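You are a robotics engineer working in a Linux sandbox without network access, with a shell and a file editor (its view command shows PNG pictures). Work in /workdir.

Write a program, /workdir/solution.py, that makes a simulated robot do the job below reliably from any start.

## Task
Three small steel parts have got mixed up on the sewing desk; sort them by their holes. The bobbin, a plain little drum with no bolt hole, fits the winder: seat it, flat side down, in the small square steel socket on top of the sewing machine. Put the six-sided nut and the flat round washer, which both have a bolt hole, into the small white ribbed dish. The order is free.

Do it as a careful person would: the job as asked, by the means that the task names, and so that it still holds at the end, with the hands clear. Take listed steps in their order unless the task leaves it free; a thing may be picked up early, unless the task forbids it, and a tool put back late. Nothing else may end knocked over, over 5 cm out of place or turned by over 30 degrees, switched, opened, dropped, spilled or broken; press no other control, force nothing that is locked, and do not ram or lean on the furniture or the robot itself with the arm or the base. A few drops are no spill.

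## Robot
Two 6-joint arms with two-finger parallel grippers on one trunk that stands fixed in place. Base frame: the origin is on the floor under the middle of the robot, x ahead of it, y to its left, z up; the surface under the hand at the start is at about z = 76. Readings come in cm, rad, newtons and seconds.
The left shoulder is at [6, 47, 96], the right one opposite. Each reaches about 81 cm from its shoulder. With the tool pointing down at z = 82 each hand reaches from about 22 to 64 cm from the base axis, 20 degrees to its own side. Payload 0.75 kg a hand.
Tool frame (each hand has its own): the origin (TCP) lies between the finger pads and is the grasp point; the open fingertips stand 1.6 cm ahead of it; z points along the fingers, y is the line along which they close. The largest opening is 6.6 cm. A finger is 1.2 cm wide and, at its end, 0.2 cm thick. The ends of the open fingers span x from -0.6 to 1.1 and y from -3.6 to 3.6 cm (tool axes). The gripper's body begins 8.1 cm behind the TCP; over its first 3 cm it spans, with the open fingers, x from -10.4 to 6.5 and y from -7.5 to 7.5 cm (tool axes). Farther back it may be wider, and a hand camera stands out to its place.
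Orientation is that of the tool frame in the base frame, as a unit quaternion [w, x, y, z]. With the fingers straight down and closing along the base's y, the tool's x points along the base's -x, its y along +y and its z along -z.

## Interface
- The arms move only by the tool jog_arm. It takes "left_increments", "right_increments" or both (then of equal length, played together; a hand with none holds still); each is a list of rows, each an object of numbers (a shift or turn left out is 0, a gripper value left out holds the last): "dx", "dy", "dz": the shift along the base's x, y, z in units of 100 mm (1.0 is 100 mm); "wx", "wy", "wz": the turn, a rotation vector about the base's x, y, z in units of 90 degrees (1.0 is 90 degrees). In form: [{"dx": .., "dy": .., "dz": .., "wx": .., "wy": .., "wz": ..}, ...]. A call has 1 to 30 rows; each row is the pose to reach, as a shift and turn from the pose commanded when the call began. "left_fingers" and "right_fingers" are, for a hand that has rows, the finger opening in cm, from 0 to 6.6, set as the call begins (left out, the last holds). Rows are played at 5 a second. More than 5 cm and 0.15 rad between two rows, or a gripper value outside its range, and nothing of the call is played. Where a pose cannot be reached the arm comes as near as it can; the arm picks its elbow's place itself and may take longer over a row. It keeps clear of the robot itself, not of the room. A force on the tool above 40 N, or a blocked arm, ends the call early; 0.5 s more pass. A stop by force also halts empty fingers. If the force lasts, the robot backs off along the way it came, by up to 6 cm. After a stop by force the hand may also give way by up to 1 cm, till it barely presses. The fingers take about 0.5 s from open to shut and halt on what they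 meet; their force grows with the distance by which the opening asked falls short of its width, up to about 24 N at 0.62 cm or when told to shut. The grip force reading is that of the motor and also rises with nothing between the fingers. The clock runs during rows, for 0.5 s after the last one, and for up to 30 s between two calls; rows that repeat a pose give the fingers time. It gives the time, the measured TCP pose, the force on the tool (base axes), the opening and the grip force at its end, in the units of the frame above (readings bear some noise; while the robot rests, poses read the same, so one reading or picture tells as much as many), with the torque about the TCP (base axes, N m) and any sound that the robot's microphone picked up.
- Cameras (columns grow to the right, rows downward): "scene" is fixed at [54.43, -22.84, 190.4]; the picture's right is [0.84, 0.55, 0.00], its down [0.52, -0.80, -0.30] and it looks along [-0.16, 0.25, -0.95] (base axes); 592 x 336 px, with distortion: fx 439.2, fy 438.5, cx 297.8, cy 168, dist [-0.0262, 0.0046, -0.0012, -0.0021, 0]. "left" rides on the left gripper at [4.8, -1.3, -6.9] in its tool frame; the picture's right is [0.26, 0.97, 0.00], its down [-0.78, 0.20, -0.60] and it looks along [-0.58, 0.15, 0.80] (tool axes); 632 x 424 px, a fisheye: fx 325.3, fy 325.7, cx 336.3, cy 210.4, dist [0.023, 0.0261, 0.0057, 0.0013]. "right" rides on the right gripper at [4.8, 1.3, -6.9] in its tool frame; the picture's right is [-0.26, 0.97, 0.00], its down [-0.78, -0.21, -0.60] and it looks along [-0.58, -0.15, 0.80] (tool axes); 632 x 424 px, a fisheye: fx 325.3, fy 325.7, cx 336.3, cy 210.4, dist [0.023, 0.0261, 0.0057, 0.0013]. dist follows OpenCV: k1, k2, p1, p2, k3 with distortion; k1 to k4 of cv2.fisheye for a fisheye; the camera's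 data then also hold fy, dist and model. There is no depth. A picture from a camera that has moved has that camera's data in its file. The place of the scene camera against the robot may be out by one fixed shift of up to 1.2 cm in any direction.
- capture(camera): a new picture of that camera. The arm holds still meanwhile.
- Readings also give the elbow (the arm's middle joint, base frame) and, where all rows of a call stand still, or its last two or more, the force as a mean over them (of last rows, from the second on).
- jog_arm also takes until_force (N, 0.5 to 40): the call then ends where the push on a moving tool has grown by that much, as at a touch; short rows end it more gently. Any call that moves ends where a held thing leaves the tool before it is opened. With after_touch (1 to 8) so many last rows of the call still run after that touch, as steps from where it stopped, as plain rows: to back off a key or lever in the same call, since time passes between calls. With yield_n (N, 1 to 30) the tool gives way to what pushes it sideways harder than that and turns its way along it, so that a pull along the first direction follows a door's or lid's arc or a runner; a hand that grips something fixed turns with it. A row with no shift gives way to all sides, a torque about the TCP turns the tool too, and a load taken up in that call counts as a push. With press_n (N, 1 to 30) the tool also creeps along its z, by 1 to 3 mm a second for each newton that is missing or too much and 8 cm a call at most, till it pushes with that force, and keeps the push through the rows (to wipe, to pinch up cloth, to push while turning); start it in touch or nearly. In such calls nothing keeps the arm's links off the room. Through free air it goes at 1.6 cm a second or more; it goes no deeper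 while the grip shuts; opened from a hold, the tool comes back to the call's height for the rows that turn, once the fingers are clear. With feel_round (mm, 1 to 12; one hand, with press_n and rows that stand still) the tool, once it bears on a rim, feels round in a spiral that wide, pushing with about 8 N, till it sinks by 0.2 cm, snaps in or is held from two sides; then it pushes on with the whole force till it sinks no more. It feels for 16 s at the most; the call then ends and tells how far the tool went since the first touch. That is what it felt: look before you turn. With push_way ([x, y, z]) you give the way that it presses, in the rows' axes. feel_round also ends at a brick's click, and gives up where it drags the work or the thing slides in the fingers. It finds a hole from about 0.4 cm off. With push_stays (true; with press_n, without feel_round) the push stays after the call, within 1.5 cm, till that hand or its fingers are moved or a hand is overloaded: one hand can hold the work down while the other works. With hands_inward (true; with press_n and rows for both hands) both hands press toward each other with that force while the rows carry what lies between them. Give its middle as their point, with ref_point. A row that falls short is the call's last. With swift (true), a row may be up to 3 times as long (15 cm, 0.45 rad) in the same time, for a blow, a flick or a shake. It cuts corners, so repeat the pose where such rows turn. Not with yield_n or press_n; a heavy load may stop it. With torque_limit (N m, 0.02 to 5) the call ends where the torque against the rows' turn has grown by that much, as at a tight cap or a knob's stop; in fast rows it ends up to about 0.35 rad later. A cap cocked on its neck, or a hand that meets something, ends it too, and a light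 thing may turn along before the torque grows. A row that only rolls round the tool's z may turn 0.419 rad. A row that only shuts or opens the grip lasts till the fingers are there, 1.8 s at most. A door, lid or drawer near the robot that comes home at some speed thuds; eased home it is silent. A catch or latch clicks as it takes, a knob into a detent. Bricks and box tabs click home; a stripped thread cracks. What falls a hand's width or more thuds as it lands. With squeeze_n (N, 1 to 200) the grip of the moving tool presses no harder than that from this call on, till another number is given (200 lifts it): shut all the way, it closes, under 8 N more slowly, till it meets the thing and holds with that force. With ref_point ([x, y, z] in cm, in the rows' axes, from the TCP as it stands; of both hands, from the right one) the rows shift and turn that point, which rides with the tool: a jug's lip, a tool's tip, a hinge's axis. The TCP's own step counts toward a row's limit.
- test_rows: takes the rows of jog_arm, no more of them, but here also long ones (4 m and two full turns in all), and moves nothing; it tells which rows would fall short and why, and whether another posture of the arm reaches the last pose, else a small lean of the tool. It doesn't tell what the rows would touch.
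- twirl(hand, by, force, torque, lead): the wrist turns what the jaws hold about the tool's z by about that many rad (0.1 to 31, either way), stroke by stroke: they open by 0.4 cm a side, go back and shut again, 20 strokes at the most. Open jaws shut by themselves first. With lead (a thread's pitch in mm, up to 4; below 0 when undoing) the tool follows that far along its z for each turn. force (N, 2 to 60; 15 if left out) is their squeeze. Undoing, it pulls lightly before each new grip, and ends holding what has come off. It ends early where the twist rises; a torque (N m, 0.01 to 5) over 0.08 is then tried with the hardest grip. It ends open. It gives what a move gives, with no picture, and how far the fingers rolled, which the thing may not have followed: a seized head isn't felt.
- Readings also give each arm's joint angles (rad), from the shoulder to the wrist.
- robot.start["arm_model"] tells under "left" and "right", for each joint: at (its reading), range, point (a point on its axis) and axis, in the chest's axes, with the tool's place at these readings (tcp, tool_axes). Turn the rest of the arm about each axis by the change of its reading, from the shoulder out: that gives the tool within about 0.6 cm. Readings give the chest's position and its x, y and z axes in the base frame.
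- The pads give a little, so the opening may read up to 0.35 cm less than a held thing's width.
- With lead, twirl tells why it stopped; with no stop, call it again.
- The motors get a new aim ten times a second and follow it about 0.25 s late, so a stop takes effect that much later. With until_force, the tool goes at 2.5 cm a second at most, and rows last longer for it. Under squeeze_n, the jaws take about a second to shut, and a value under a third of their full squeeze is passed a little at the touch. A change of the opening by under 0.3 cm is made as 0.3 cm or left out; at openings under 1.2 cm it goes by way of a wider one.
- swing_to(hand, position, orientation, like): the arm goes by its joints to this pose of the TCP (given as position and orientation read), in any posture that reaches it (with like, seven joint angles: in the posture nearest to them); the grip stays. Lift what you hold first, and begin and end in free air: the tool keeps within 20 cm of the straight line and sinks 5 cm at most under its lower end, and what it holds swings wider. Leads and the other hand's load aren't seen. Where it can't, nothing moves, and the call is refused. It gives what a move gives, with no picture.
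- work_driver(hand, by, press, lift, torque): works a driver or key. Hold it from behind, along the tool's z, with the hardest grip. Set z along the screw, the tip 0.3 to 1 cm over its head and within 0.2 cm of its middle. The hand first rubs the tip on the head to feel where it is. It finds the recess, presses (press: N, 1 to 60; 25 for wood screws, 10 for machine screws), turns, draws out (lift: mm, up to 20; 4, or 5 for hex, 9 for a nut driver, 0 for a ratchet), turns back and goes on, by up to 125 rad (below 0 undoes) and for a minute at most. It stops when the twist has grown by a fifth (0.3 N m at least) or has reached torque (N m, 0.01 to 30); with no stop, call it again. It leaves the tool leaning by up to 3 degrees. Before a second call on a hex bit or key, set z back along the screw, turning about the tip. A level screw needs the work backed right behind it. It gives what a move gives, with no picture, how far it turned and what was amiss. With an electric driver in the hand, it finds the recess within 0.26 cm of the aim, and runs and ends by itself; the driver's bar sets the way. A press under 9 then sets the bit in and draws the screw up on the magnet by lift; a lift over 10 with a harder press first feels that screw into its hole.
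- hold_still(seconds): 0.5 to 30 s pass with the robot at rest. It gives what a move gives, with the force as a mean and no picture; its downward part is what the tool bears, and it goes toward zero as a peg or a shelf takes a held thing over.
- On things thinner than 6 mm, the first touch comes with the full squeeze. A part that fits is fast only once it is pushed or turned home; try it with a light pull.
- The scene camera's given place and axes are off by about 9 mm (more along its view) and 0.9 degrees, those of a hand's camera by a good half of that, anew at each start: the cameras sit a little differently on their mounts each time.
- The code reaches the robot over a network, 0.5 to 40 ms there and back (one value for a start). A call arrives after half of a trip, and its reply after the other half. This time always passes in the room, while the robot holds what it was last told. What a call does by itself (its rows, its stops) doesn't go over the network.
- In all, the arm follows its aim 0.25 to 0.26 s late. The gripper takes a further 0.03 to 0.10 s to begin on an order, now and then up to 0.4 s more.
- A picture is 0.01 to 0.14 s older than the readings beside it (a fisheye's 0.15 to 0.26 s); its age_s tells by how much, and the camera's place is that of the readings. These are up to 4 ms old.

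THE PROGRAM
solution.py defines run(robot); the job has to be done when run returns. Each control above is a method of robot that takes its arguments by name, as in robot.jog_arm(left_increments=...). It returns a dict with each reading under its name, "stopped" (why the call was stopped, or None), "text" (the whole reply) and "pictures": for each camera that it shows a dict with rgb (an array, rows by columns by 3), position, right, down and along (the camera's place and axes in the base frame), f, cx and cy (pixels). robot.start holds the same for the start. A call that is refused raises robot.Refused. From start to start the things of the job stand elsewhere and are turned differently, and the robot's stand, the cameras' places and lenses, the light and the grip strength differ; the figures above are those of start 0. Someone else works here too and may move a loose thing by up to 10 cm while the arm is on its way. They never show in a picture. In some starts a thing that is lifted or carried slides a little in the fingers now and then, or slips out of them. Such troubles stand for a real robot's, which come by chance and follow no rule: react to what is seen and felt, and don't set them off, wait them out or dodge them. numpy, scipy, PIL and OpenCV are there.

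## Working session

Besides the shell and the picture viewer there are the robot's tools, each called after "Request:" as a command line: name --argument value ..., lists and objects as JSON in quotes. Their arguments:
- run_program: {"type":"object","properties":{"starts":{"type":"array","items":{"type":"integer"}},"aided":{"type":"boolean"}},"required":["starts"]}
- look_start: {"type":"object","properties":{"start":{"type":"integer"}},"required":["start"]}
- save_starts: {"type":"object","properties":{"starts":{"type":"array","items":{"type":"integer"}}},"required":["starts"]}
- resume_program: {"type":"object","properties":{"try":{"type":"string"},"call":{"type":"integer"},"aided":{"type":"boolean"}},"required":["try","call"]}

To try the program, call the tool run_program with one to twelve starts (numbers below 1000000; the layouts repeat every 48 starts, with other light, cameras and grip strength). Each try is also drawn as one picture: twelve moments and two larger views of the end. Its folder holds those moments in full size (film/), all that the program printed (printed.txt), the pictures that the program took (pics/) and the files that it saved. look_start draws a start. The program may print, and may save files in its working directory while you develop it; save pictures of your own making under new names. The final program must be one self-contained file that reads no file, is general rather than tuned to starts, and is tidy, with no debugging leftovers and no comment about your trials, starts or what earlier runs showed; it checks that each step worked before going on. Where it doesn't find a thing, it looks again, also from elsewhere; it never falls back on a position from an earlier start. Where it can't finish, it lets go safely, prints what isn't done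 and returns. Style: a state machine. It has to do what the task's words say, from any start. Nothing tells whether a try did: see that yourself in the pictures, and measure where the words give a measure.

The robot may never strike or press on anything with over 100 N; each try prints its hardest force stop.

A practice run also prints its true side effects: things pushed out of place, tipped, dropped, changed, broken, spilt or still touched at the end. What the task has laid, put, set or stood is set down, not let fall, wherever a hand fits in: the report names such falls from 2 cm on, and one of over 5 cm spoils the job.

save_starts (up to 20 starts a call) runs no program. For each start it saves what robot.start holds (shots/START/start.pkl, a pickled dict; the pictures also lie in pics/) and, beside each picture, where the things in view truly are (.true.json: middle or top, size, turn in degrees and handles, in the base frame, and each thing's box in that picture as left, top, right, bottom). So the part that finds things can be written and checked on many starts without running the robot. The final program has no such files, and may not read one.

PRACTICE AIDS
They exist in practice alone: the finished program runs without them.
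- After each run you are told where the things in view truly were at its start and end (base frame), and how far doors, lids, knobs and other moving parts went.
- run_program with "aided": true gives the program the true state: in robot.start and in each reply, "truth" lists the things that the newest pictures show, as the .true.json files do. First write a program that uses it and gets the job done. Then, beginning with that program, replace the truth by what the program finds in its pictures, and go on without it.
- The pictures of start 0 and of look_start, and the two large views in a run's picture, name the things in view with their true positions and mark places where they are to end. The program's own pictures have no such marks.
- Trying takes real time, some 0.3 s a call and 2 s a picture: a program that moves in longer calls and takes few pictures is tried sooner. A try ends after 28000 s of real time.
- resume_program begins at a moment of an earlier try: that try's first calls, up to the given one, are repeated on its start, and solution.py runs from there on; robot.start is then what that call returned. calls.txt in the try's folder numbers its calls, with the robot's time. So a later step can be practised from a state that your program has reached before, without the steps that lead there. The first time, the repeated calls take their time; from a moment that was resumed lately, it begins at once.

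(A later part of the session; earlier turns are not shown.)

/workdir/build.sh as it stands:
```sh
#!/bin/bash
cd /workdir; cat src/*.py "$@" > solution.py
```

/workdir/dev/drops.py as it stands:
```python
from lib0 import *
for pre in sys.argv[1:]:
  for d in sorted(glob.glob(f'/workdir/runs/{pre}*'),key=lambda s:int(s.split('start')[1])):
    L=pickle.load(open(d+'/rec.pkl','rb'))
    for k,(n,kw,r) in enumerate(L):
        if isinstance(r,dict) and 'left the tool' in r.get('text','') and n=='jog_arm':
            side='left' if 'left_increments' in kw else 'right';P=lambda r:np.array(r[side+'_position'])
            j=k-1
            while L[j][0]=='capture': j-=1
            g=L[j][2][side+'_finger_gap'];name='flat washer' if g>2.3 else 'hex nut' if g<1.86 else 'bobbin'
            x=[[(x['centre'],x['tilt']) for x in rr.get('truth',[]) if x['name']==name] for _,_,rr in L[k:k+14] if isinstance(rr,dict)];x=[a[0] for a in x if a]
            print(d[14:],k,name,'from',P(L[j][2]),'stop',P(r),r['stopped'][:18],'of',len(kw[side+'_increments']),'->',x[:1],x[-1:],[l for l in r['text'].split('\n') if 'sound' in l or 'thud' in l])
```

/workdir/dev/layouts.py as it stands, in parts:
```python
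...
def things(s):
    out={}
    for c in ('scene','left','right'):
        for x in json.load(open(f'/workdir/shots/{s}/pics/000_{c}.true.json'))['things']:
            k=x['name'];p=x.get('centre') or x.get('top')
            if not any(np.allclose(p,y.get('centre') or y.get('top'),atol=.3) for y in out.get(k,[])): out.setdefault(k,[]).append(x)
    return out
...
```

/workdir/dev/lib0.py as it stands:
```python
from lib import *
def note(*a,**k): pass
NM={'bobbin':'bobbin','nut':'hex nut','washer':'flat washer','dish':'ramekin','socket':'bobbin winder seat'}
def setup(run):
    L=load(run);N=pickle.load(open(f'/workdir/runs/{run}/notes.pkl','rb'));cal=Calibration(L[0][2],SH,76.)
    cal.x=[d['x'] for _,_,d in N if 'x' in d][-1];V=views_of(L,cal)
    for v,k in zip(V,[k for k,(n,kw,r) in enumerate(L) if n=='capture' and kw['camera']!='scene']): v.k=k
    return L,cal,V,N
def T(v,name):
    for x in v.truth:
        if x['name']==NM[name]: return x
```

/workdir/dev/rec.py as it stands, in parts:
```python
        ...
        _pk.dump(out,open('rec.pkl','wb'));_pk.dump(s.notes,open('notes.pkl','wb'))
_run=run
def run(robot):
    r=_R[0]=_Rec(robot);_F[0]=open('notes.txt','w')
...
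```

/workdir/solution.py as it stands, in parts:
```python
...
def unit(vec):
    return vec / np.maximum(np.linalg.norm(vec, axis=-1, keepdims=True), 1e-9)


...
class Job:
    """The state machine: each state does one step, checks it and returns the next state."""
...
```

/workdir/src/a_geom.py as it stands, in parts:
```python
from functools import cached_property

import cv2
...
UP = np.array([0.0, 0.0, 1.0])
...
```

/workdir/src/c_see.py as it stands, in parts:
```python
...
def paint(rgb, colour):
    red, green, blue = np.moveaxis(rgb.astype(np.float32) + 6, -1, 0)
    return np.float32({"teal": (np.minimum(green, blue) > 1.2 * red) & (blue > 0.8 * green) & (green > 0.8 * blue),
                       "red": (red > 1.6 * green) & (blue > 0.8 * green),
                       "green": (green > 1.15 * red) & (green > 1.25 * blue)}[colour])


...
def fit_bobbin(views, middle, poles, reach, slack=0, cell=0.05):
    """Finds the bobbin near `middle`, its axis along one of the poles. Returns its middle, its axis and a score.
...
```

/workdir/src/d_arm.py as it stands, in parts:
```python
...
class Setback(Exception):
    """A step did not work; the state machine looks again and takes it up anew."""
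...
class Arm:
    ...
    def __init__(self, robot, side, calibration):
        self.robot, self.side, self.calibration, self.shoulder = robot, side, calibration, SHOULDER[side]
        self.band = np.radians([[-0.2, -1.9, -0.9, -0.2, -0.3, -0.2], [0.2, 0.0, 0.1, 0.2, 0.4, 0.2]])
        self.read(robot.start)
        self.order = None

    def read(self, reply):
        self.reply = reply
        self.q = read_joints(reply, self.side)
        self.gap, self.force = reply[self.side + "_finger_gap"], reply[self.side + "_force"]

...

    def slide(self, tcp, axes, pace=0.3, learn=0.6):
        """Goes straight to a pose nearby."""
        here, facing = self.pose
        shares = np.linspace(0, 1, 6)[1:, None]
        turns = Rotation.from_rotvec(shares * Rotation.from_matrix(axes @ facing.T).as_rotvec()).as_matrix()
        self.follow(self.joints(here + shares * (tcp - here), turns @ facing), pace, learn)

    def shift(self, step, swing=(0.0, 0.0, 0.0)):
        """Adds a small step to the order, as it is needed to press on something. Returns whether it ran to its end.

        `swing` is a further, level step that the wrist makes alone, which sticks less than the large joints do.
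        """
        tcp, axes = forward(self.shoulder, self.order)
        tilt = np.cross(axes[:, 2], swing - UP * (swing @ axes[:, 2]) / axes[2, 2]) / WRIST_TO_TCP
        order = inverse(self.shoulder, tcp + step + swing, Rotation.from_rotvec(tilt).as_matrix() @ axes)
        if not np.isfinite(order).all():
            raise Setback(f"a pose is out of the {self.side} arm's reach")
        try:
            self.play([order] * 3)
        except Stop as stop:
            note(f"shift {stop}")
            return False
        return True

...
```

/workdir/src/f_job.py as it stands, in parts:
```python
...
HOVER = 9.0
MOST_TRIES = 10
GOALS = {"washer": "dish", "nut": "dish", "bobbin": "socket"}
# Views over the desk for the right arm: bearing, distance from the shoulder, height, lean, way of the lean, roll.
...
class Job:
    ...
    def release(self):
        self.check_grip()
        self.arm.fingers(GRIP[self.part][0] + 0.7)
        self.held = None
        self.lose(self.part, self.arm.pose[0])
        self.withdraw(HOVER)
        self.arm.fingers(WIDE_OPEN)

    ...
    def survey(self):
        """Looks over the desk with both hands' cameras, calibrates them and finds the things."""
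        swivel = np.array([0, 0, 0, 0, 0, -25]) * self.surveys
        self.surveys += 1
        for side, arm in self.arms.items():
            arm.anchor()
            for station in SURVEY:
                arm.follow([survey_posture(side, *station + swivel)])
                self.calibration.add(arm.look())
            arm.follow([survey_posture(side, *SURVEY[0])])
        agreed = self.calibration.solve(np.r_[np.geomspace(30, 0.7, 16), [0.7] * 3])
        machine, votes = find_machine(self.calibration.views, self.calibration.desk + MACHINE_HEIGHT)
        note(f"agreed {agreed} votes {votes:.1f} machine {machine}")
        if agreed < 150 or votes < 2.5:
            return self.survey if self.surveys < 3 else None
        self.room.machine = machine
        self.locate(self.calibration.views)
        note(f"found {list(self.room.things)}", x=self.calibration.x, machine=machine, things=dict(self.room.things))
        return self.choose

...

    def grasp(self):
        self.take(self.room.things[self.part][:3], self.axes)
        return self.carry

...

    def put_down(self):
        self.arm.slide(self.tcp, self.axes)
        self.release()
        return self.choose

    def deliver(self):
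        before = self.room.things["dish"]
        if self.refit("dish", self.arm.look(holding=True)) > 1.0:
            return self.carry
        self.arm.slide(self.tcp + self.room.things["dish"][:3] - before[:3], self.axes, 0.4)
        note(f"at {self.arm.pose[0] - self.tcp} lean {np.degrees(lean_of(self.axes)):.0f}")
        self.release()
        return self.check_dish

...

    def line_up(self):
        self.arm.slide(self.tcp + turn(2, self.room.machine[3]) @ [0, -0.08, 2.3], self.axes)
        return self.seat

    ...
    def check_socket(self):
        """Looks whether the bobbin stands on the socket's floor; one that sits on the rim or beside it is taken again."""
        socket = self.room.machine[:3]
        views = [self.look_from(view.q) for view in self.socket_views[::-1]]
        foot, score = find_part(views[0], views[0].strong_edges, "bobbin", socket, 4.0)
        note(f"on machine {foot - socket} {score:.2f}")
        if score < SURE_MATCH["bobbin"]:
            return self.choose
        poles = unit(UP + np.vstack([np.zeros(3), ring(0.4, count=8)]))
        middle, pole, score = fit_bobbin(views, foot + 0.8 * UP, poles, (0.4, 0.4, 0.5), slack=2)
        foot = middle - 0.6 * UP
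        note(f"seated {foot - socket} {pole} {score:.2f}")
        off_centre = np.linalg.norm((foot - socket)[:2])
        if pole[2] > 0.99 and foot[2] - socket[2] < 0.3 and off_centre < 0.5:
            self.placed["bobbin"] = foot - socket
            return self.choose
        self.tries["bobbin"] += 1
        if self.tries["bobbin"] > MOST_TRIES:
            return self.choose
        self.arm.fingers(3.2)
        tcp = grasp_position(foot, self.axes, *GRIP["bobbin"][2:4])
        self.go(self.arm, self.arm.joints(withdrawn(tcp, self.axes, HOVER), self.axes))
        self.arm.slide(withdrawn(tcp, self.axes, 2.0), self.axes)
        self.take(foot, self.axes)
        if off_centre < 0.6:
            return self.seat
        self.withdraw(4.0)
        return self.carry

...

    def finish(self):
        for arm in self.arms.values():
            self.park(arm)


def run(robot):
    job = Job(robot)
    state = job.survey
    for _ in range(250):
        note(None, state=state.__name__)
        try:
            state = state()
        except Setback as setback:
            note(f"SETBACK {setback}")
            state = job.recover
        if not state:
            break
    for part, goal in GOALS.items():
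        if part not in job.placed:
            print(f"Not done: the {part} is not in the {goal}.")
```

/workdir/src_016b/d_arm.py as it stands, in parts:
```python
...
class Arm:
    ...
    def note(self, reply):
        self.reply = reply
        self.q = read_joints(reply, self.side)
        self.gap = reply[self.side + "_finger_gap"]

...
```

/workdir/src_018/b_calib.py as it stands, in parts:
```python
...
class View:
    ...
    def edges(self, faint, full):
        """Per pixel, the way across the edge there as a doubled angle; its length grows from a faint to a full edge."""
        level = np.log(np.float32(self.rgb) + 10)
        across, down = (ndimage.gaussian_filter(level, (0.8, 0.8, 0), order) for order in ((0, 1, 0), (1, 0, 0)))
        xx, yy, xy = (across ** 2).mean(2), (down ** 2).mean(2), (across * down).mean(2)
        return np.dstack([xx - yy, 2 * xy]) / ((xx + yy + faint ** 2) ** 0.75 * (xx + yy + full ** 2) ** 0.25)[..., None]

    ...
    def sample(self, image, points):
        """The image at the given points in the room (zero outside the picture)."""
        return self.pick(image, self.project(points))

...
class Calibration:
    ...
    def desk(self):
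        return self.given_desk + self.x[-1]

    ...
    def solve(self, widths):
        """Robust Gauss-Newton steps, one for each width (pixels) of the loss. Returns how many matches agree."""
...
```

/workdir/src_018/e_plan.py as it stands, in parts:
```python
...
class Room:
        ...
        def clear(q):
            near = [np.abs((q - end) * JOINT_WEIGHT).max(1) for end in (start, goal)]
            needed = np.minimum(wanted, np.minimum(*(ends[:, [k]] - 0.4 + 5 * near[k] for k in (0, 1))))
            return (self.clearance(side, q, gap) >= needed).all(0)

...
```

```bash
cd /workdir; cp -r src src_020; python3 - <<'E'
import re
def sub(path, old, new):
    s=open(path).read()
    assert s.count(old)==1,(path,old,s.count(old))
    open(path,'w').write(s.replace(old,new))

sub('src/a_geom.py','from functools import cached_property\n','''"""Sorts the steel parts on the sewing desk: washer and nut into the ribbed dish, the bobbin into the winder's socket.

The hand cameras first survey the desk, which also calibrates the arms. A state machine (Job) then takes one part after
the other, measures it from close by, carries it to its goal and looks whether it is there.
"""
from contextlib import suppress
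from functools import cached_property
''')

sub('src/d_arm.py','''    def slide(self, tcp, axes, pace=0.3, learn=0.6):''','''    def slide(self, tcp, axes, pace=0.3, **options):''')
sub('src/d_arm.py','''turns @ facing), pace, learn)''','''turns @ facing), pace, **options)''')
sub('src/d_arm.py','''        except Stop as stop:
            note(f"shift {stop}")
            return False''','''        except Stop:
            return False''')
sub('src/d_arm.py','''            except Stop as stop:
                note(f"fingers {stop}")
                continue''','''            except Stop:
                continue''')

sub('src/f_job.py','MOST_TRIES = 10\n','MOST_SURVEYS, MOST_TRIES, MOST_STEPS = 3, 10, 250\n')
s=open('src/f_job.py').read().replace('self.surveys < 3','self.surveys < MOST_SURVEYS');open('src/f_job.py','w').write(s)
sub('src/f_job.py','''        middle, pole, score = fit_bobbin(views,''','''        middle, pole, _ = fit_bobbin(views,''')
sub('src/f_job.py','''{foot - socket} {pole} {score:.2f}")''','''{foot - socket} {pole}")''')
sub('src/f_job.py','''    def finish(self):
        for arm in self.arms.values():
''','''    def give_up(self):
        """Leaves the rest of the job, and sets what is still held down on whatever lies under the hand."""
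        self.tries = dict.fromkeys(GOALS, MOST_TRIES)
        if self.held is not None:
            tcp, axes = self.arm.pose
            with suppress(Setback):
                self.arm.slide(tcp - ((tcp + axes @ self.held)[2] - self.calibration.desk) * UP, axes, until_force=15)
            self.release()
        return self.finish

    def finish(self):
        """Gets both hands clear."""
        for arm in self.arms.values():
''')
sub('src/f_job.py','''    for _ in range(250):
        note(None, state=state.__name__)
        try:
            state = state()
        except Setback as setback:
            note(f"SETBACK {setback}")
            state = job.recover
''','''    for steps_left in range(MOST_STEPS, 0, -1):
        if steps_left == 10:
            state = job.give_up
        note(None, state=state.__name__)
        try:
            state = state()
        except (Setback, robot.Refused):
            state = job.recover
''')
sub('src/f_job.py','''    def grasp(self):
''','''    def grasp(self):
        """Takes the part from the desk."""
''')
sub('src/f_job.py','''    def put_down(self):
''','''    def put_down(self):
        """Sets the part on the desk, to be taken anew."""
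''')
sub('src/f_job.py','''    def deliver(self):
''','''    def deliver(self):
        """Measures the dish again and sets the part down in it."""
''')
sub('src/f_job.py','''    def line_up(self):
''','''    def line_up(self):
        """Brings the bobbin just over the thread's height."""
''')
sub('dev/rec.py','_run=run\n','''def _init(s,*a):
    Exception.__init__(s,*a); note('SETBACK %s'%a[0])
Setback.__init__=_init
_run=run
''')
E
awk 'length>120{print FILENAME": "FNR": "length": "$0}' src/*.py; grep -n "slide(" src/f_job.py
```

```text
src/b_calib.py: 44: 121:         return np.dstack([xx - yy, 2 * xy]) / ((xx + yy + faint ** 2) ** 0.75 * (xx + yy + full ** 2) ** 0.25)[..., None]
src/b_calib.py: 49: 122:         return local[..., :2] * (angle * np.polyval(self.dist, angle ** 2) / radius)[..., None] * self.focal + self.centre
src/b_calib.py: 188: 121:             self.x = self.x - self.SPREAD * np.linalg.solve(normal, slopes.T @ (weights * misfit) + self.x / self.SPREAD)
src/c_see.py: 177: 122:         hits = sum(view.sample(cv2.dilate(paint(view.rgb, colour) * view.free, np.ones((3, 3))), level) for view in views)
src/c_see.py: 190: 121:     """Lays the inner and outer lines of the socket's rim on the pictures' edges. Returns the pose and their strength."""
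src/c_see.py: 254: 121:             score += ndimage.maximum_filter(match.reshape(shape), (2 * slack + 1, 2 * slack + 1, 1)).ravel() / len(views)
src/e_plan.py: 11: 123:     """The TCP at which the pads' lowest `overlap` cm lie beside a part, their lowest corner `tip_height` over its foot."""
src/f_job.py: 265: 121:         for self.goal, self.rest in ((self.goal, self.room.things[self.part][:3]), ("desk", self.first_seen[self.part])):
src/f_job.py: 391: 121:         """Lowers the bobbin in short steps, past the thread and into the socket; where it is held up, it feels about."""
src/f_job.py: 416: 122:         """Looks whether the bobbin stands on the socket's floor; one that sits on the rim or beside it is taken again."""
136:        self.arm.slide(withdrawn(tcp, axes, 1.2), axes, learn=0)
137:        self.arm.slide(withdrawn(tcp, axes, distance), axes, 0.5)
156:        self.arm.slide(tcp + 1.2 * UP, axes)
354:        self.arm.slide(self.tcp, self.axes)
363:        self.arm.slide(self.tcp + self.room.things["dish"][:3] - before[:3], self.axes, 0.4)
387:        self.arm.slide(self.tcp + turn(2, self.room.machine[3]) @ [0, -0.08, 2.3], self.axes)
437:        self.arm.slide(withdrawn(tcp, self.axes, 2.0), self.axes)
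473:                self.arm.slide(tcp - ((tcp + axes @ self.held)[2] - self.calibration.desk) * UP, axes, until_force=15)
```

```bash
cd /workdir; python3 - <<'E'
def sub(path, old, new):
    s=open(path).read()
    assert s.count(old)==1,(path,old,s.count(old))
    open(path,'w').write(s.replace(old,new))
sub('src/b_calib.py','''        return np.dstack([xx - yy, 2 * xy]) / ((xx + yy + faint ** 2) ** 0.75 * (xx + yy + full ** 2) ** 0.25)[..., None]
''','''        scale = (xx + yy + faint ** 2) ** 0.75 * (xx + yy + full ** 2) ** 0.25
        return np.dstack([xx - yy, 2 * xy]) / scale[..., None]
''')
sub('src/b_calib.py','''        return local[..., :2] * (angle * np.polyval(self.dist, angle ** 2) / radius)[..., None] * self.focal + self.centre
''','''        scale = angle * np.polyval(self.dist, angle ** 2) / radius
        return local[..., :2] * scale[..., None] * self.focal + self.centre
''')
sub('src/b_calib.py','''            self.x = self.x - self.SPREAD * np.linalg.solve(normal, slopes.T @ (weights * misfit) + self.x / self.SPREAD)
''','''            gradient = slopes.T @ (weights * misfit) + self.x / self.SPREAD
            self.x = self.x - self.SPREAD * np.linalg.solve(normal, gradient)
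''')
sub('src/c_see.py','''        hits = sum(view.sample(cv2.dilate(paint(view.rgb, colour) * view.free, np.ones((3, 3))), level) for view in views)
''','''        hits = sum(view.sample(cv2.dilate(paint(view.rgb, colour) * view.free, np.ones((3, 3))), level)
                   for view in views)
''')
sub('src/c_see.py','''"""Lays the inner and outer lines of the socket's rim on the pictures' edges. Returns the pose and their strength."""''','''"""Lays the inner and outer lines of the socket's rim on the pictures' edges. Returns a pose and a strength."""''')
sub('src/c_see.py','''            score += ndimage.maximum_filter(match.reshape(shape), (2 * slack + 1, 2 * slack + 1, 1)).ravel() / len(views)
''','''            match = ndimage.maximum_filter(match.reshape(shape), (2 * slack + 1, 2 * slack + 1, 1))
            score += match.ravel() / len(views)
''')
sub('src/e_plan.py','''"""The TCP at which the pads' lowest `overlap` cm lie beside a part, their lowest corner `tip_height` over its foot."""''','''"""The TCP that puts the pads' lowest `overlap` cm beside a part, their lowest corner `tip_height` over its foot."""''')
sub('src/f_job.py','''        for self.goal, self.rest in ((self.goal, self.room.things[self.part][:3]), ("desk", self.first_seen[self.part])):
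''','''        plans = (self.goal, self.room.things[self.part][:3]), ("desk", self.first_seen[self.part])
        for self.goal, self.rest in plans:
''')
sub('src/f_job.py','''"""Lowers the bobbin in short steps, past the thread and into the socket; where it is held up, it feels about."""''','''"""Lowers the bobbin in short steps, past the thread and into the socket, and feels about if it is held up."""''')
sub('src/f_job.py','''"""Looks whether the bobbin stands on the socket's floor; one that sits on the rim or beside it is taken again."""''','''"""Looks whether the bobbin stands on the socket's floor; one on the rim or beside it is taken again."""''')
s=open('src/a_geom.py').read().rstrip('\n')+'\n';open('src/a_geom.py','w').write(s)
E
awk 'length>120{print FILENAME": "FNR": "length": "$0}' src/*.py
cat > final.sh <<'E'
#!/bin/bash
cd /workdir; cat src/*.py | grep -v '^ *note(' > solution.py
E
chmod +x final.sh; ./final.sh; python3 - <<'E'
import ast,re,symtable,collections
src=open('/workdir/solution.py').read()
tree=ast.parse(src)
print('note' in src, len(src.split('\n')), [m.start() for m in re.finditer(r'\n\n\n\n',src)])
# unused locals and globals
for fn in [n for n in ast.walk(tree) if isinstance(n,ast.FunctionDef)]:
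    st={n.id for n in ast.walk(fn) if isinstance(n,ast.Name) and isinstance(n.ctx,ast.Store)}|{a.arg for a in fn.args.args}
    ld={n.id for n in ast.walk(fn) if isinstance(n,ast.Name) and isinstance(n.ctx,ast.Load)}
    if st-ld-{'_','self'}: print(fn.name,st-ld-{'_','self'})
words=collections.Counter(re.findall(r'[A-Za-z_]\w*',src))
names={n.name for n in ast.walk(tree) if isinstance(n,(ast.FunctionDef,ast.ClassDef))}|{n.id for b in tree.body if isinstance(b,ast.Assign) for n in ast.walk(b) if isinstance(n,ast.Name) and isinstance(n.ctx,ast.Store)}
print([n for n in names if words[n]<2])
at_s={n.attr for n in ast.walk(tree) if isinstance(n,ast.Attribute) and isinstance(n.ctx,ast.Store)};at_l={n.attr for n in ast.walk(tree) if isinstance(n,ast.Attribute) and isinstance(n.ctx,ast.Load)}
print(at_s-at_l)
E
```

```text
False 1348 []
fit_bobbin {'score'}
top {'eye'}
[]
set()
```

```bash
cd /workdir; cat > dev/hook.py <<'E'

# ---- experiment: force rarely used states
_seat,_fitb,_deliver=Job.seat,fit_bobbin,Job.deliver
_once={}
def seat(self):
    if not _once.get('seat'):
        _once['seat']=1; self.goal='desk'; raise Setback('FORCED desk')
    return _seat(self)
Job.seat=seat
def fit_bobbin(views,middle,poles,reach,slack=0,cell=0.05):
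    m,p,s=_fitb(views,middle,poles,reach,slack,cell)
    if slack and not _once.get('perch'):
        _once['perch']=1; note('FORCED perch'); p=unit(np.array([0.3,0,1]))
    return m,p,s
E
./build.sh dev/rec.py dev/hook.py; python3 -c "import ast;ast.parse(open('/workdir/solution.py').read())"
```

```text
(no output)
```

Request:
run_program --starts '[2,13,29,36]' --aided true

```text
start 2: the program ran to its end; ended at 406 s after 188 calls; force stops 0; side effects: none; picture: runs/021_start2/film.png
truly, at the start (base frame, cm): bobbin middle [36.8, 0.0, 76.6], turned 138.0 degrees; bobbin winder seat top [47.2, 13.0, 102.0], turned -90.0 degrees; hex nut middle [37.4, 4.7, 76.4], turned -17.0 degrees; ramekin middle [39.9, -12.1, 78.3], turned 108.0 degrees; flat washer middle [26.5, -12.8, 76.1], turned -97.0 degrees; sewing machine run button middle [43.9, 38.0, 93.0], slid to -0.0 (shut 0.0, open 0.3); thread spool middle [33.0, 55.0, 78.2], turned -90.0 degrees; sewing machine winder lever middle [50.9, 9.5, 102.7], slid to 0.0 (shut 0.0, open 1.2); sewing machine handwheel middle [49.0, 5.8, 96.0], turned to 0.0 degrees (shut 0.0, open 360.0); sewing machine middle [49.0, 25.0, 91.5], turned -90.0 degrees; sewing machine stitch dial middle [42.0, 12.5, 92.0], turned to 0.0 degrees (shut 0.0, open 180.0)
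truly, at the end (base frame, cm): bobbin middle [47.2, 12.7, 102.6], turned 68.0 degrees; bobbin winder seat top [47.2, 13.0, 102.0], turned -90.0 degrees; hex nut middle [40.8, -13.1, 77.3], turned -103.0 degrees; ramekin middle [39.9, -12.1, 78.3], turned 108.0 degrees; flat washer middle [39.6, -11.2, 76.9], turned -147.0 degrees; sewing machine run button middle [43.9, 38.0, 93.0], slid to -0.0 (shut 0.0, open 0.3); sewing machine middle [49.0, 25.0, 91.5], turned -90.0 degrees; sewing machine stitch dial middle [42.0, 12.5, 92.0], turned to 0.0 degrees (shut 0.0, open 180.0); flat battery middle [33.0, -29.0, 76.7], turned -90.0 degrees; battery charger middle [47.0, -40.0, 77.7], turned -90.0 degrees
truly, parts that move: sewing machine run button slides from 0 (shut) to 3 (open) mm: -0 at the start, -0 to -0 on the way, -0 at the end; sewing machine winder lever slides from 0 (shut) to 12 (open) mm: 0 at the start, 0 to 0 on the way, 0 at the end; sewing machine handwheel turns from 0 (shut) to 360 (open) degrees: 0 at the start, 0 to 0 on the way, 0 at the end; sewing machine stitch dial turns from 0 (shut) to 180 (open) degrees: 0 at the start, 0 to 0 on the way, 0 at the end; sewing machine power switch slides from 0 (shut) to 12 (open) mm: -0 at the start, -0 to -0 on the way, -0 at the end

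start 13: the program ran to its end; ended at 436 s after 197 calls; force stops 0; side effects: none; picture: runs/021_start13/film.png
truly, at the start (base frame, cm): bobbin middle [33.9, 13.3, 76.6], turned -39.0 degrees; bobbin winder seat top [57.2, 8.0, 102.0], turned -90.0 degrees; hex nut middle [33.1, 1.1, 76.4], turned -168.0 degrees; ramekin middle [53.9, -16.7, 78.3], turned -59.0 degrees; flat washer middle [43.1, -11.0, 76.1], turned 133.0 degrees; thread spool middle [43.0, 50.0, 78.2], turned -90.0 degrees; sewing machine winder lever middle [60.9, 4.5, 102.7], slid to 0.0 (shut 0.0, open 1.2); sewing machine handwheel middle [59.0, 0.8, 96.0], turned to 0.0 degrees (shut 0.0, open 360.0); sewing machine stitch dial middle [52.0, 7.5, 92.0], turned to 0.0 degrees (shut 0.0, open 180.0)
truly, at the end (base frame, cm): bobbin middle [57.1, 7.9, 102.6], turned 16.0 degrees; bobbin winder seat top [57.2, 8.0, 102.0], turned -90.0 degrees; hex nut middle [52.8, -16.9, 77.2], turned 140.0 degrees; ramekin middle [53.9, -16.7, 78.3], turned -59.0 degrees; flat washer middle [55.2, -16.8, 76.9], turned 121.0 degrees; flat battery middle [43.0, -34.0, 76.7], turned -90.0 degrees
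truly, parts that move: sewing machine winder lever slides from 0 (shut) to 12 (open) mm: 0 at the start, 0 to 0 on the way, 0 at the end; sewing machine handwheel turns from 0 (shut) to 360 (open) degrees: 0 at the start, 0 to 0 on the way, 0 at the end; sewing machine stitch dial turns from 0 (shut) to 180 (open) degrees: 0 at the start, 0 to 0 on the way, 0 at the end; sewing machine run button slides from 0 (shut) to 3 (open) mm: -0 at the start, -0 to -0 on the way, -0 at the end; sewing machine power switch slides from 0 (shut) to 12 (open) mm: -0 at the start, -0 to -0 on the way, -0 at the end

start 29: the program ran to its end; ended at 449 s after 203 calls; force stops 0; side effects: none; picture: runs/021_start29/film.png
truly, at the start (base frame, cm): bobbin middle [38.6, 11.5, 76.6], turned 147.0 degrees; bobbin winder seat top [52.2, 8.0, 102.0], turned -90.0 degrees; hex nut middle [30.3, -2.2, 76.4], turned 60.0 degrees; ramekin middle [52.2, -9.7, 78.3], turned 133.0 degrees; flat washer middle [38.4, -13.4, 76.1], turned -170.0 degrees; thread spool middle [38.0, 50.0, 78.2], turned -90.0 degrees; sewing machine winder lever middle [55.9, 4.5, 102.7], slid to 0.0 (shut 0.0, open 1.2); sewing machine handwheel middle [54.0, 0.8, 96.0], turned to 0.0 degrees (shut 0.0, open 360.0); sewing machine stitch dial middle [47.0, 7.5, 92.0], turned to 0.0 degrees (shut 0.0, open 180.0)
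truly, at the end (base frame, cm): bobbin middle [52.0, 7.7, 102.6], turned 30.0 degrees; bobbin winder seat top [52.2, 8.0, 102.0], turned -90.0 degrees; hex nut middle [53.0, -7.8, 77.4], turned 1.0 degrees; ramekin middle [52.5, -9.6, 78.3], turned 132.0 degrees; flat washer middle [54.6, -8.8, 76.9], turned 176.0 degrees; sewing machine run button middle [48.9, 33.0, 93.0], slid to -0.0 (shut 0.0, open 0.3); thread spool middle [38.0, 50.0, 78.2], turned -90.0 degrees; flat battery middle [38.0, -34.0, 76.7], turned -90.0 degrees; flat battery middle [38.0, -30.0, 76.7], turned -82.0 degrees
truly, parts that move: sewing machine winder lever slides from 0 (shut) to 12 (open) mm: 0 at the start, 0 to 0 on the way, 0 at the end; sewing machine handwheel turns from 0 (shut) to 360 (open) degrees: 0 at the start, 0 to 0 on the way, -0 at the end; sewing machine stitch dial turns from 0 (shut) to 180 (open) degrees: 0 at the start, 0 to 0 on the way, 0 at the end; sewing machine run button slides from 0 (shut) to 3 (open) mm: -0 at the start, -0 to -0 on the way, -0 at the end; sewing machine power switch slides from 0 (shut) to 12 (open) mm: -0 at the start, -0 to -0 on the way, -0 at the end

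start 36: the program ran to its end; ended at 418 s after 197 calls; force stops 0; side effects: none; picture: runs/021_start36/film.png
truly, at the start (base frame, cm): bobbin middle [38.4, 17.1, 76.6], turned 95.0 degrees; bobbin winder seat top [47.2, 13.0, 102.0], turned -90.0 degrees; hex nut middle [38.1, -5.7, 76.4], turned -144.0 degrees; ramekin middle [48.4, -3.2, 78.3], turned -157.0 degrees; flat washer middle [41.7, -12.7, 76.1], turned -9.0 degrees; sewing machine run button middle [43.8, 38.0, 93.0], slid to -0.0 (shut 0.0, open 0.3); thread spool middle [33.0, 55.0, 78.2], turned -90.0 degrees; sewing machine middle [49.0, 25.0, 91.5], turned -90.0 degrees; battery charger middle [47.0, -40.0, 77.7], turned -90.0 degrees; flat battery middle [33.0, -29.0, 76.7], turned -90.0 degrees; sewing machine stitch dial middle [42.0, 12.5, 92.0], turned to 0.0 degrees (shut 0.0, open 180.0); blunt pencil middle [35.5, -66.5, 76.4], turned -86.0 degrees; sewing machine winder lever middle [50.9, 9.5, 102.7], slid to 0.0 (shut 0.0, open 1.2); flat battery middle [33.0, -25.0, 76.7], turned -82.0 degrees
truly, at the end (base frame, cm): bobbin middle [47.1, 12.9, 102.6], turned 30.0 degrees; bobbin winder seat top [47.2, 13.0, 102.0], turned -90.0 degrees; hex nut middle [48.7, -1.7, 77.3], turned -163.0 degrees; ramekin middle [48.2, -3.7, 78.3], turned -159.0 degrees; flat washer middle [50.4, -3.1, 76.9], turned -10.0 degrees; sewing machine run button middle [43.8, 38.0, 93.0], slid to -0.0 (shut 0.0, open 0.3); thread spool middle [33.0, 55.0, 78.2], turned -90.0 degrees; sewing machine middle [49.0, 25.0, 91.5], turned -90.0 degrees; sewing machine stitch dial middle [42.0, 12.5, 92.0], turned to 0.0 degrees (shut 0.0, open 180.0); battery charger middle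 [47.0, -40.0, 77.7], turned -90.0 degrees; flat battery middle [33.0, -29.0, 76.7], turned -90.0 degrees
truly, parts that move: sewing machine run button slides from 0 (shut) to 3 (open) mm: -0 at the start, -0 to -0 on the way, -0 at the end; sewing machine stitch dial turns from 0 (shut) to 180 (open) degrees: 0 at the start, 0 to 0 on the way, 0 at the end; sewing machine winder lever slides from 0 (shut) to 12 (open) mm: 0 at the start, 0 to 0 on the way, 0 at the end; sewing machine handwheel turns from 0 (shut) to 360 (open) degrees: 0 at the start, 0 to 0 on the way, -0 at the end; sewing machine power switch slides from 0 (shut) to 12 (open) mm: -0 at the start, -0 to -0 on the way, -0 at the end
```

```bash
cd /workdir/runs; for s in 2 13 29 36; do echo == $s; sed -n '/FORCED desk/,$p' 021_start$s/notes.txt | grep -v "watch\|lower" | cut -c1-110 | head -70 | tr '\n' ';' | sed 's/  */ /g'; echo; done; cd ../dev; python3 drops.py 021
```

```text
== 2
[110] SETBACK FORCED desk;[110] == recover;[112] == carry;[114] == put_down;[119] == choose;[119] == search;[122] == choose;[122] bobbin to socket [7.42 inf];[122] == approach;[124] refit bobbin [ 0.04 -0.09 0. -0. ] 0.99;[128] refit bobbin [ 0.04 0.19 -0. 0. ] 0.98;[130] refit bobbin [ 0.08 -0.01 -0. -0. ] 0.99;[130] == grasp;[134] down [ 0.03 0. -0.01] lean 30;[136] gap 1.86 [ 0.12 -0.01 0.04];[136] == carry;[138] == line_up;[139] == seat;[140] insert [ 0.03 -0.14 2.41] [-0. 0.] 0.00 0 F24;[142] insert [ 0.09 -0.21 2.32] [-0. 0.] 0.00 0 F10;[144] insert [ 0.06 -0.21 1.75] [0. 0.] 0.00 0 F11;[146] insert [ 0.06 -0.15 1.47] [ 0. -0.] 0.00 0 F11;[148] insert [ 0.08 -0.19 1.16] [0. 0.] 0.00 0 F8;[150] insert [ 0.03 -0.13 1.1 ] [ 0. -0.] 0.00 0 F4;[152] insert [-0.04 -0.06 1.02] [ 0.01 -0.01] 0.00 0 F4;[154] insert [-0.16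 0.04 0.48] [ 0.01 -0.02] 0.00 0 F10;[156] insert [ 0.01 -0.08 0.24] [ 0. -0.01] 0.09 0 F10;[160] == check_socket;[166] on machine [ 0. -0.18 0. ] 0.65;[166] FORCED perch;[166] seated [-0.07 -0.11 0.09] [0.29 0. 0.96];[173] down [ 0.08 -0.13 0.2 ] lean 30;[175] gap 1.86 [ 0.14 -0.08 0.16];[175] == seat;[176] insert [-0.04 -0.11 0.07] [-0. -0.] 0.00 0 F16;[180] == check_socket;[186] on machine [-0.06 -0.24 0. ] 0.65;[186] seated [-0.02 -0.21 -0.01] [0. 0. 1.];[186] == choose;[186] == finish;
== 13
[104] SETBACK FORCED desk;[104] == recover;[106] == carry;[107] == put_down;[112] == choose;[112] == search;[114] == choose;[114] bobbin to socket [9.61 inf];[114] == approach;[116] refit bobbin [-0.02 0.01 0. -0. ] 0.99;[119] refit bobbin [ 0.05 -0.16 -0. 0. ] 0.96;[121] refit bobbin [ 0. 0.05 -0. 0. ] 0.93;[121] == grasp;[125] down [-0.11 0.01 -0.01] lean 45;[127] gap 1.89 [-0. -0.03 -0.03];[127] == carry;[128] == line_up;[129] == seat;[130] insert [-0.13 -0.13 2.21] [ 0.01 -0. ] 0.00 0 F28;[132] insert [ 0.09 -0.24 1.81] [ 0. -0.] 0.00 0 F10;[134] insert [ 0.07 -0.16 1.43] [ 0. -0.01] 0.00 0 F10;[136] insert [-0.05 -0.18 0.74] [ 0.01 -0.01] 0.00 0 F12;[138] insert [-0.05 -0.16 0.71] [ 0.01 -0.01] 0.07 0 F3;[140] insert [-0.16 -0.08 0.8 ] [ 0.01 -0.02] 0.16 0 F23;[142] insert [-0.2 -0.08 0.77] [ 0.01 -0.03] 0.13 0 F13;[144] insert [-0.14 -0.1 0.76] [ 0.01 -0.03] 0.13 0 F24;[146] insert [ 0.03 -0.09 0.83] [ 0. -0.03] 0.15 0 F24;[148] insert [0.23 0. 0.76] [-0.01 -0.03] 0.48 0 F10;[150] insert [0.13 0. 0.63] [-0. -0.03] 0.42 0 F21;[152] insert [ 0.11 -0.01 0.61] [-0. -0.03] 0.77 1 F3;[154] insert [-0.05 -0.05 0.32] [ 0.01 -0.03] 0.42 1 F5;[158] == check_socket;[169] on machine [-0.18 0. 0. ] 0.61;[169] FORCED perch;[169] seated [-0.15 -0.02 0.11] [0.29 0. 0.96];[177] down [ 0.13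 -0.14 0.27] lean 45;[179] gap 1.89 [ 0.14 -0.13 0.21];[179] == seat;[180] insert [-0.24 -0.09 0.07] [0. 0.] 0.00 0 F20;[184] == check_socket;[195] on machine [-0.24 -0.06 0. ] 0.60;[195] seated [-0.2 0.02 0.09] [0. 0. 1.];[195] == choose;[195] == finish;
== 29
[106] SETBACK FORCED desk;[106] == recover;[108] == carry;[110] == put_down;[115] == choose;[115] == search;[118] == choose;[118] bobbin to socket [6.37 inf];[118] == approach;[120] refit bobbin [-0.09 0.08 0. -0. ] 0.99;[124] refit bobbin [ 0.35 0.24 -0. 0. ] 0.97;[126] refit bobbin [ 0.03 0.15 -0. -0. ] 0.97;[126] == grasp;[130] down [-0. 0.16 -0.12] lean 40;[132] gap 1.91 [-0.01 0.17 -0.17];[132] == carry;[134] == line_up;[135] == seat;[136] insert [0.05 0.13 2.07] [-0. 0.] 0.00 0 F25;[138] insert [ 0.08 -0.15 1.86] [-0. 0.01] 0.00 0 F10;[140] insert [-0.12 -0.32 1.65] [0. 0.02] 0.00 0 F7;[142] insert [-0.05 -0.13 1.36] [0. 0.01] 0.00 0 F2;[144] insert [-0.03 -0.12 1.39] [-0. 0.01] 0.00 0 F4;[146] insert [0.08 0.01 1.12] [-0.01 -0. ] 0.00 0 F3;[148] insert [-0. -0.01 0.59] [-0. -0.] 0.00 0 F9;[150] insert [-0.02 -0.11 0.21] [ 0. -0.] 0.00 0 F9;[155] == check_socket;[163] on machine [-0.06 -0.18 0. ] 0.73;[163] FORCED perch;[163] seated [-0.06 -0.2 0.05] [0.29 0. 0.96];[187] down [-0.1 -0.02 0.31] lean 40;[189] gap 2.49 [-0.49 -0.18 -0.18];[189] SETBACK the bobbin is not in the grip;[189] == recover;[193] == check_socket;[201] on machine [-0.24 -0.18 0. ] 0.62;[201] seated [-0.27 -0.24 0.06] [0. 0. 1.];[201] == choose;[201] == finish;
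== 36
[106] SETBACK FORCED desk;[106] == recover;[108] == carry;[110] == put_down;[115] == choose;[115] == search;[117] == choose;[117] bobbin to socket [5.74 inf];[117] == approach;[119] refit bobbin [-0.02 -0.06 0. -0. ] 0.99;[122] refit bobbin [-0. 0.01 0. 0. ] 0.99;[124] refit bobbin [ 0.01 -0.01 0. -0. ] 0.99;[124] == grasp;[134] down [ 0.13 -0.06 0.08] lean -30;[136] gap 1.94 [ 0.07 -0.04 0.04];[136] == carry;[139] == line_up;[140] == seat;[141] insert [ 0.01 -0.25 2.18] [-0.02 0.06] 0.00 0 F19;[143] insert [ 0.14 -0.3 2.03] [-0.01 -0. ] 0.00 0 F9;[145] insert [ 0.01 -0.22 1.88] [-0. -0.01] 0.00 0 F9;[147] insert [-0.03 -0.19 1.46] [ 0. -0.01] 0.00 0 F8;[149] insert [-0.05 -0.12 1.19] [ 0. -0.01] 0.00 0 F7;[151] insert [-0.03 -0.14 1.1 ] [-0. -0.02] 0.00 0 F4;[153] insert [-0.01 -0.12 1.07] [-0. -0.02] 0.00 0 F2;[155] insert [ 0.02 -0.09 0.83] [-0. -0.02] 0.00 0 F9;[157] insert [-0.04 -0.1 0.4 ] [-0.05 0.11] 0.00 0 F9;[159] insert [-0.1 -0.11 0.28] [-0.07 0.17] 0.17 0 F9;[161] insert [-0.11 -0.05 0.26] [-0.05 0.1 ] 0.24 0 F9;[165] == check_socket;[172] on machine [0. 0.06 0. ] 0.55;[172] FORCED perch;[172] seated [-0.01 0.08 0.04] [0.29 0. 0.96];[181] down [ 0.02 -0.05 0.18] lean -30;[183] gap 1.9 [-0.08 -0.13 0.21];[183] == seat;[184] insert [-0.09 -0.06 0.03] [0.01 0. ] 0.00 0 F10;[188] == check_socket;[195] on machine [-0.12 -0.06 0. ] 0.59;[195] seated [-0.18 -0.03 0.15] [0. 0. 1.];[195] == choose;[195] == finish;
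```

```bash
cd /workdir; cat > dev/hook2.py <<'E'

MOST_STEPS=15
E
./build.sh dev/rec.py dev/hook2.py
```

```text
(no output)
```

Request:
run_program --starts '[2]' --aided true

```text
start 2: the program ran to its end; ended at 133 s after 57 calls; force stops 0; side effects: none; picture: runs/022_start2/film.png
truly, at the start (base frame, cm): bobbin middle [36.8, 0.0, 76.6], turned 138.0 degrees; bobbin winder seat top [47.2, 13.0, 102.0], turned -90.0 degrees; hex nut middle [37.4, 4.7, 76.4], turned -17.0 degrees; ramekin middle [39.9, -12.1, 78.3], turned 108.0 degrees; flat washer middle [26.5, -12.8, 76.1], turned -97.0 degrees; sewing machine run button middle [43.9, 38.0, 93.0], slid to -0.0 (shut 0.0, open 0.3); thread spool middle [33.0, 55.0, 78.2], turned -90.0 degrees; sewing machine winder lever middle [50.9, 9.5, 102.7], slid to 0.0 (shut 0.0, open 1.2); sewing machine handwheel middle [49.0, 5.8, 96.0], turned to 0.0 degrees (shut 0.0, open 360.0); sewing machine middle [49.0, 25.0, 91.5], turned -90.0 degrees; sewing machine stitch dial middle [42.0, 12.5, 92.0], turned to 0.0 degrees (shut 0.0, open 180.0)
truly, at the end (base frame, cm): bobbin middle [36.8, 0.0, 76.6], turned 138.0 degrees; bobbin winder seat top [47.2, 13.0, 102.0], turned -90.0 degrees; hex nut middle [37.4, 4.7, 76.4], turned -17.0 degrees; ramekin middle [40.1, -12.1, 78.3], turned 109.0 degrees; flat washer middle [39.7, -11.2, 76.9], turned -146.0 degrees; sewing machine run button middle [43.9, 38.0, 93.0], slid to -0.0 (shut 0.0, open 0.3); thread spool middle [33.0, 55.0, 78.2], turned -90.0 degrees; sewing machine middle [49.0, 25.0, 91.5], turned -90.0 degrees; battery charger middle [47.0, -40.0, 77.7], turned -90.0 degrees; flat battery middle [33.0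, -29.0, 76.7], turned -90.0 degrees; sewing machine stitch dial middle [42.0, 12.5, 92.0], turned to 0.0 degrees (shut 0.0, open 180.0); sewing machine winder lever middle [50.9, 9.5, 102.7], slid to 0.0 (shut 0.0, open 1.2); blunt pencil middle [35.5, -66.5, 76.4], turned -86.0 degrees
truly, parts that move: sewing machine run button slides from 0 (shut) to 3 (open) mm: -0 at the start, -0 to -0 on the way, -0 at the end; sewing machine winder lever slides from 0 (shut) to 12 (open) mm: 0 at the start, 0 to 0 on the way, 0 at the end; sewing machine handwheel turns from 0 (shut) to 360 (open) degrees: 0 at the start, 0 to 0 on the way, 0 at the end; sewing machine stitch dial turns from 0 (shut) to 180 (open) degrees: 0 at the start, 0 to 0 on the way, 0 at the end; sewing machine power switch slides from 0 (shut) to 12 (open) mm: -0 at the start, -0 to -0 on the way, -0 at the end
Not done: the washer is not in the dish.
Not done: the nut is not in the dish.
Not done: the bobbin is not in the socket.
```

```bash
cd /workdir/runs; tail -8 022_start2/notes.txt; cat 022_start2/printed.txt; tail -12 022_start2/calls.txt | cut -c1-200
```

```text
[45]   lower 0.20 [-0.08  0.05 -0.11] 0.00 F5
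[46]   lower 0.20 [-0.05  0.01 -0.15] 0.16 F8
[47]   lower 0.20 [-0.04  0.05 -0.15] 0.36 F13
[47] down [-0.04  0.05 -0.15] lean -5
[49] gap 2.81 [ 0.03  0.01 -0.15]
[49] == carry
[50] == give_up
[56] == finish
Not done: the washer is not in the dish.
Not done: the nut is not in the dish.
Not done: the bobbin is not in the socket.
46 107.4 s jog_arm
47 108.5 s jog_arm
48 109.8 s jog_arm
49 111.0 s jog_arm
50 115.5 s jog_arm
51 119.1 s jog_arm
52 120.5 s jog_arm
53 121.6 s jog_arm
54 123.5 s jog_arm
55 126.3 s jog_arm
56 127.6 s jog_arm
57 133.0 s jog_arm
```

```bash
cd /workdir; ./final.sh; grep -n "note\|truth\|pickle\|open(" solution.py; python3 -c "import solution; print('ok')"; cp solution.py final_023.py; md5sum solution.py
```

```text
ok
3b51d74e9e7c223efdd5a3acf5eabaca  solution.py
```

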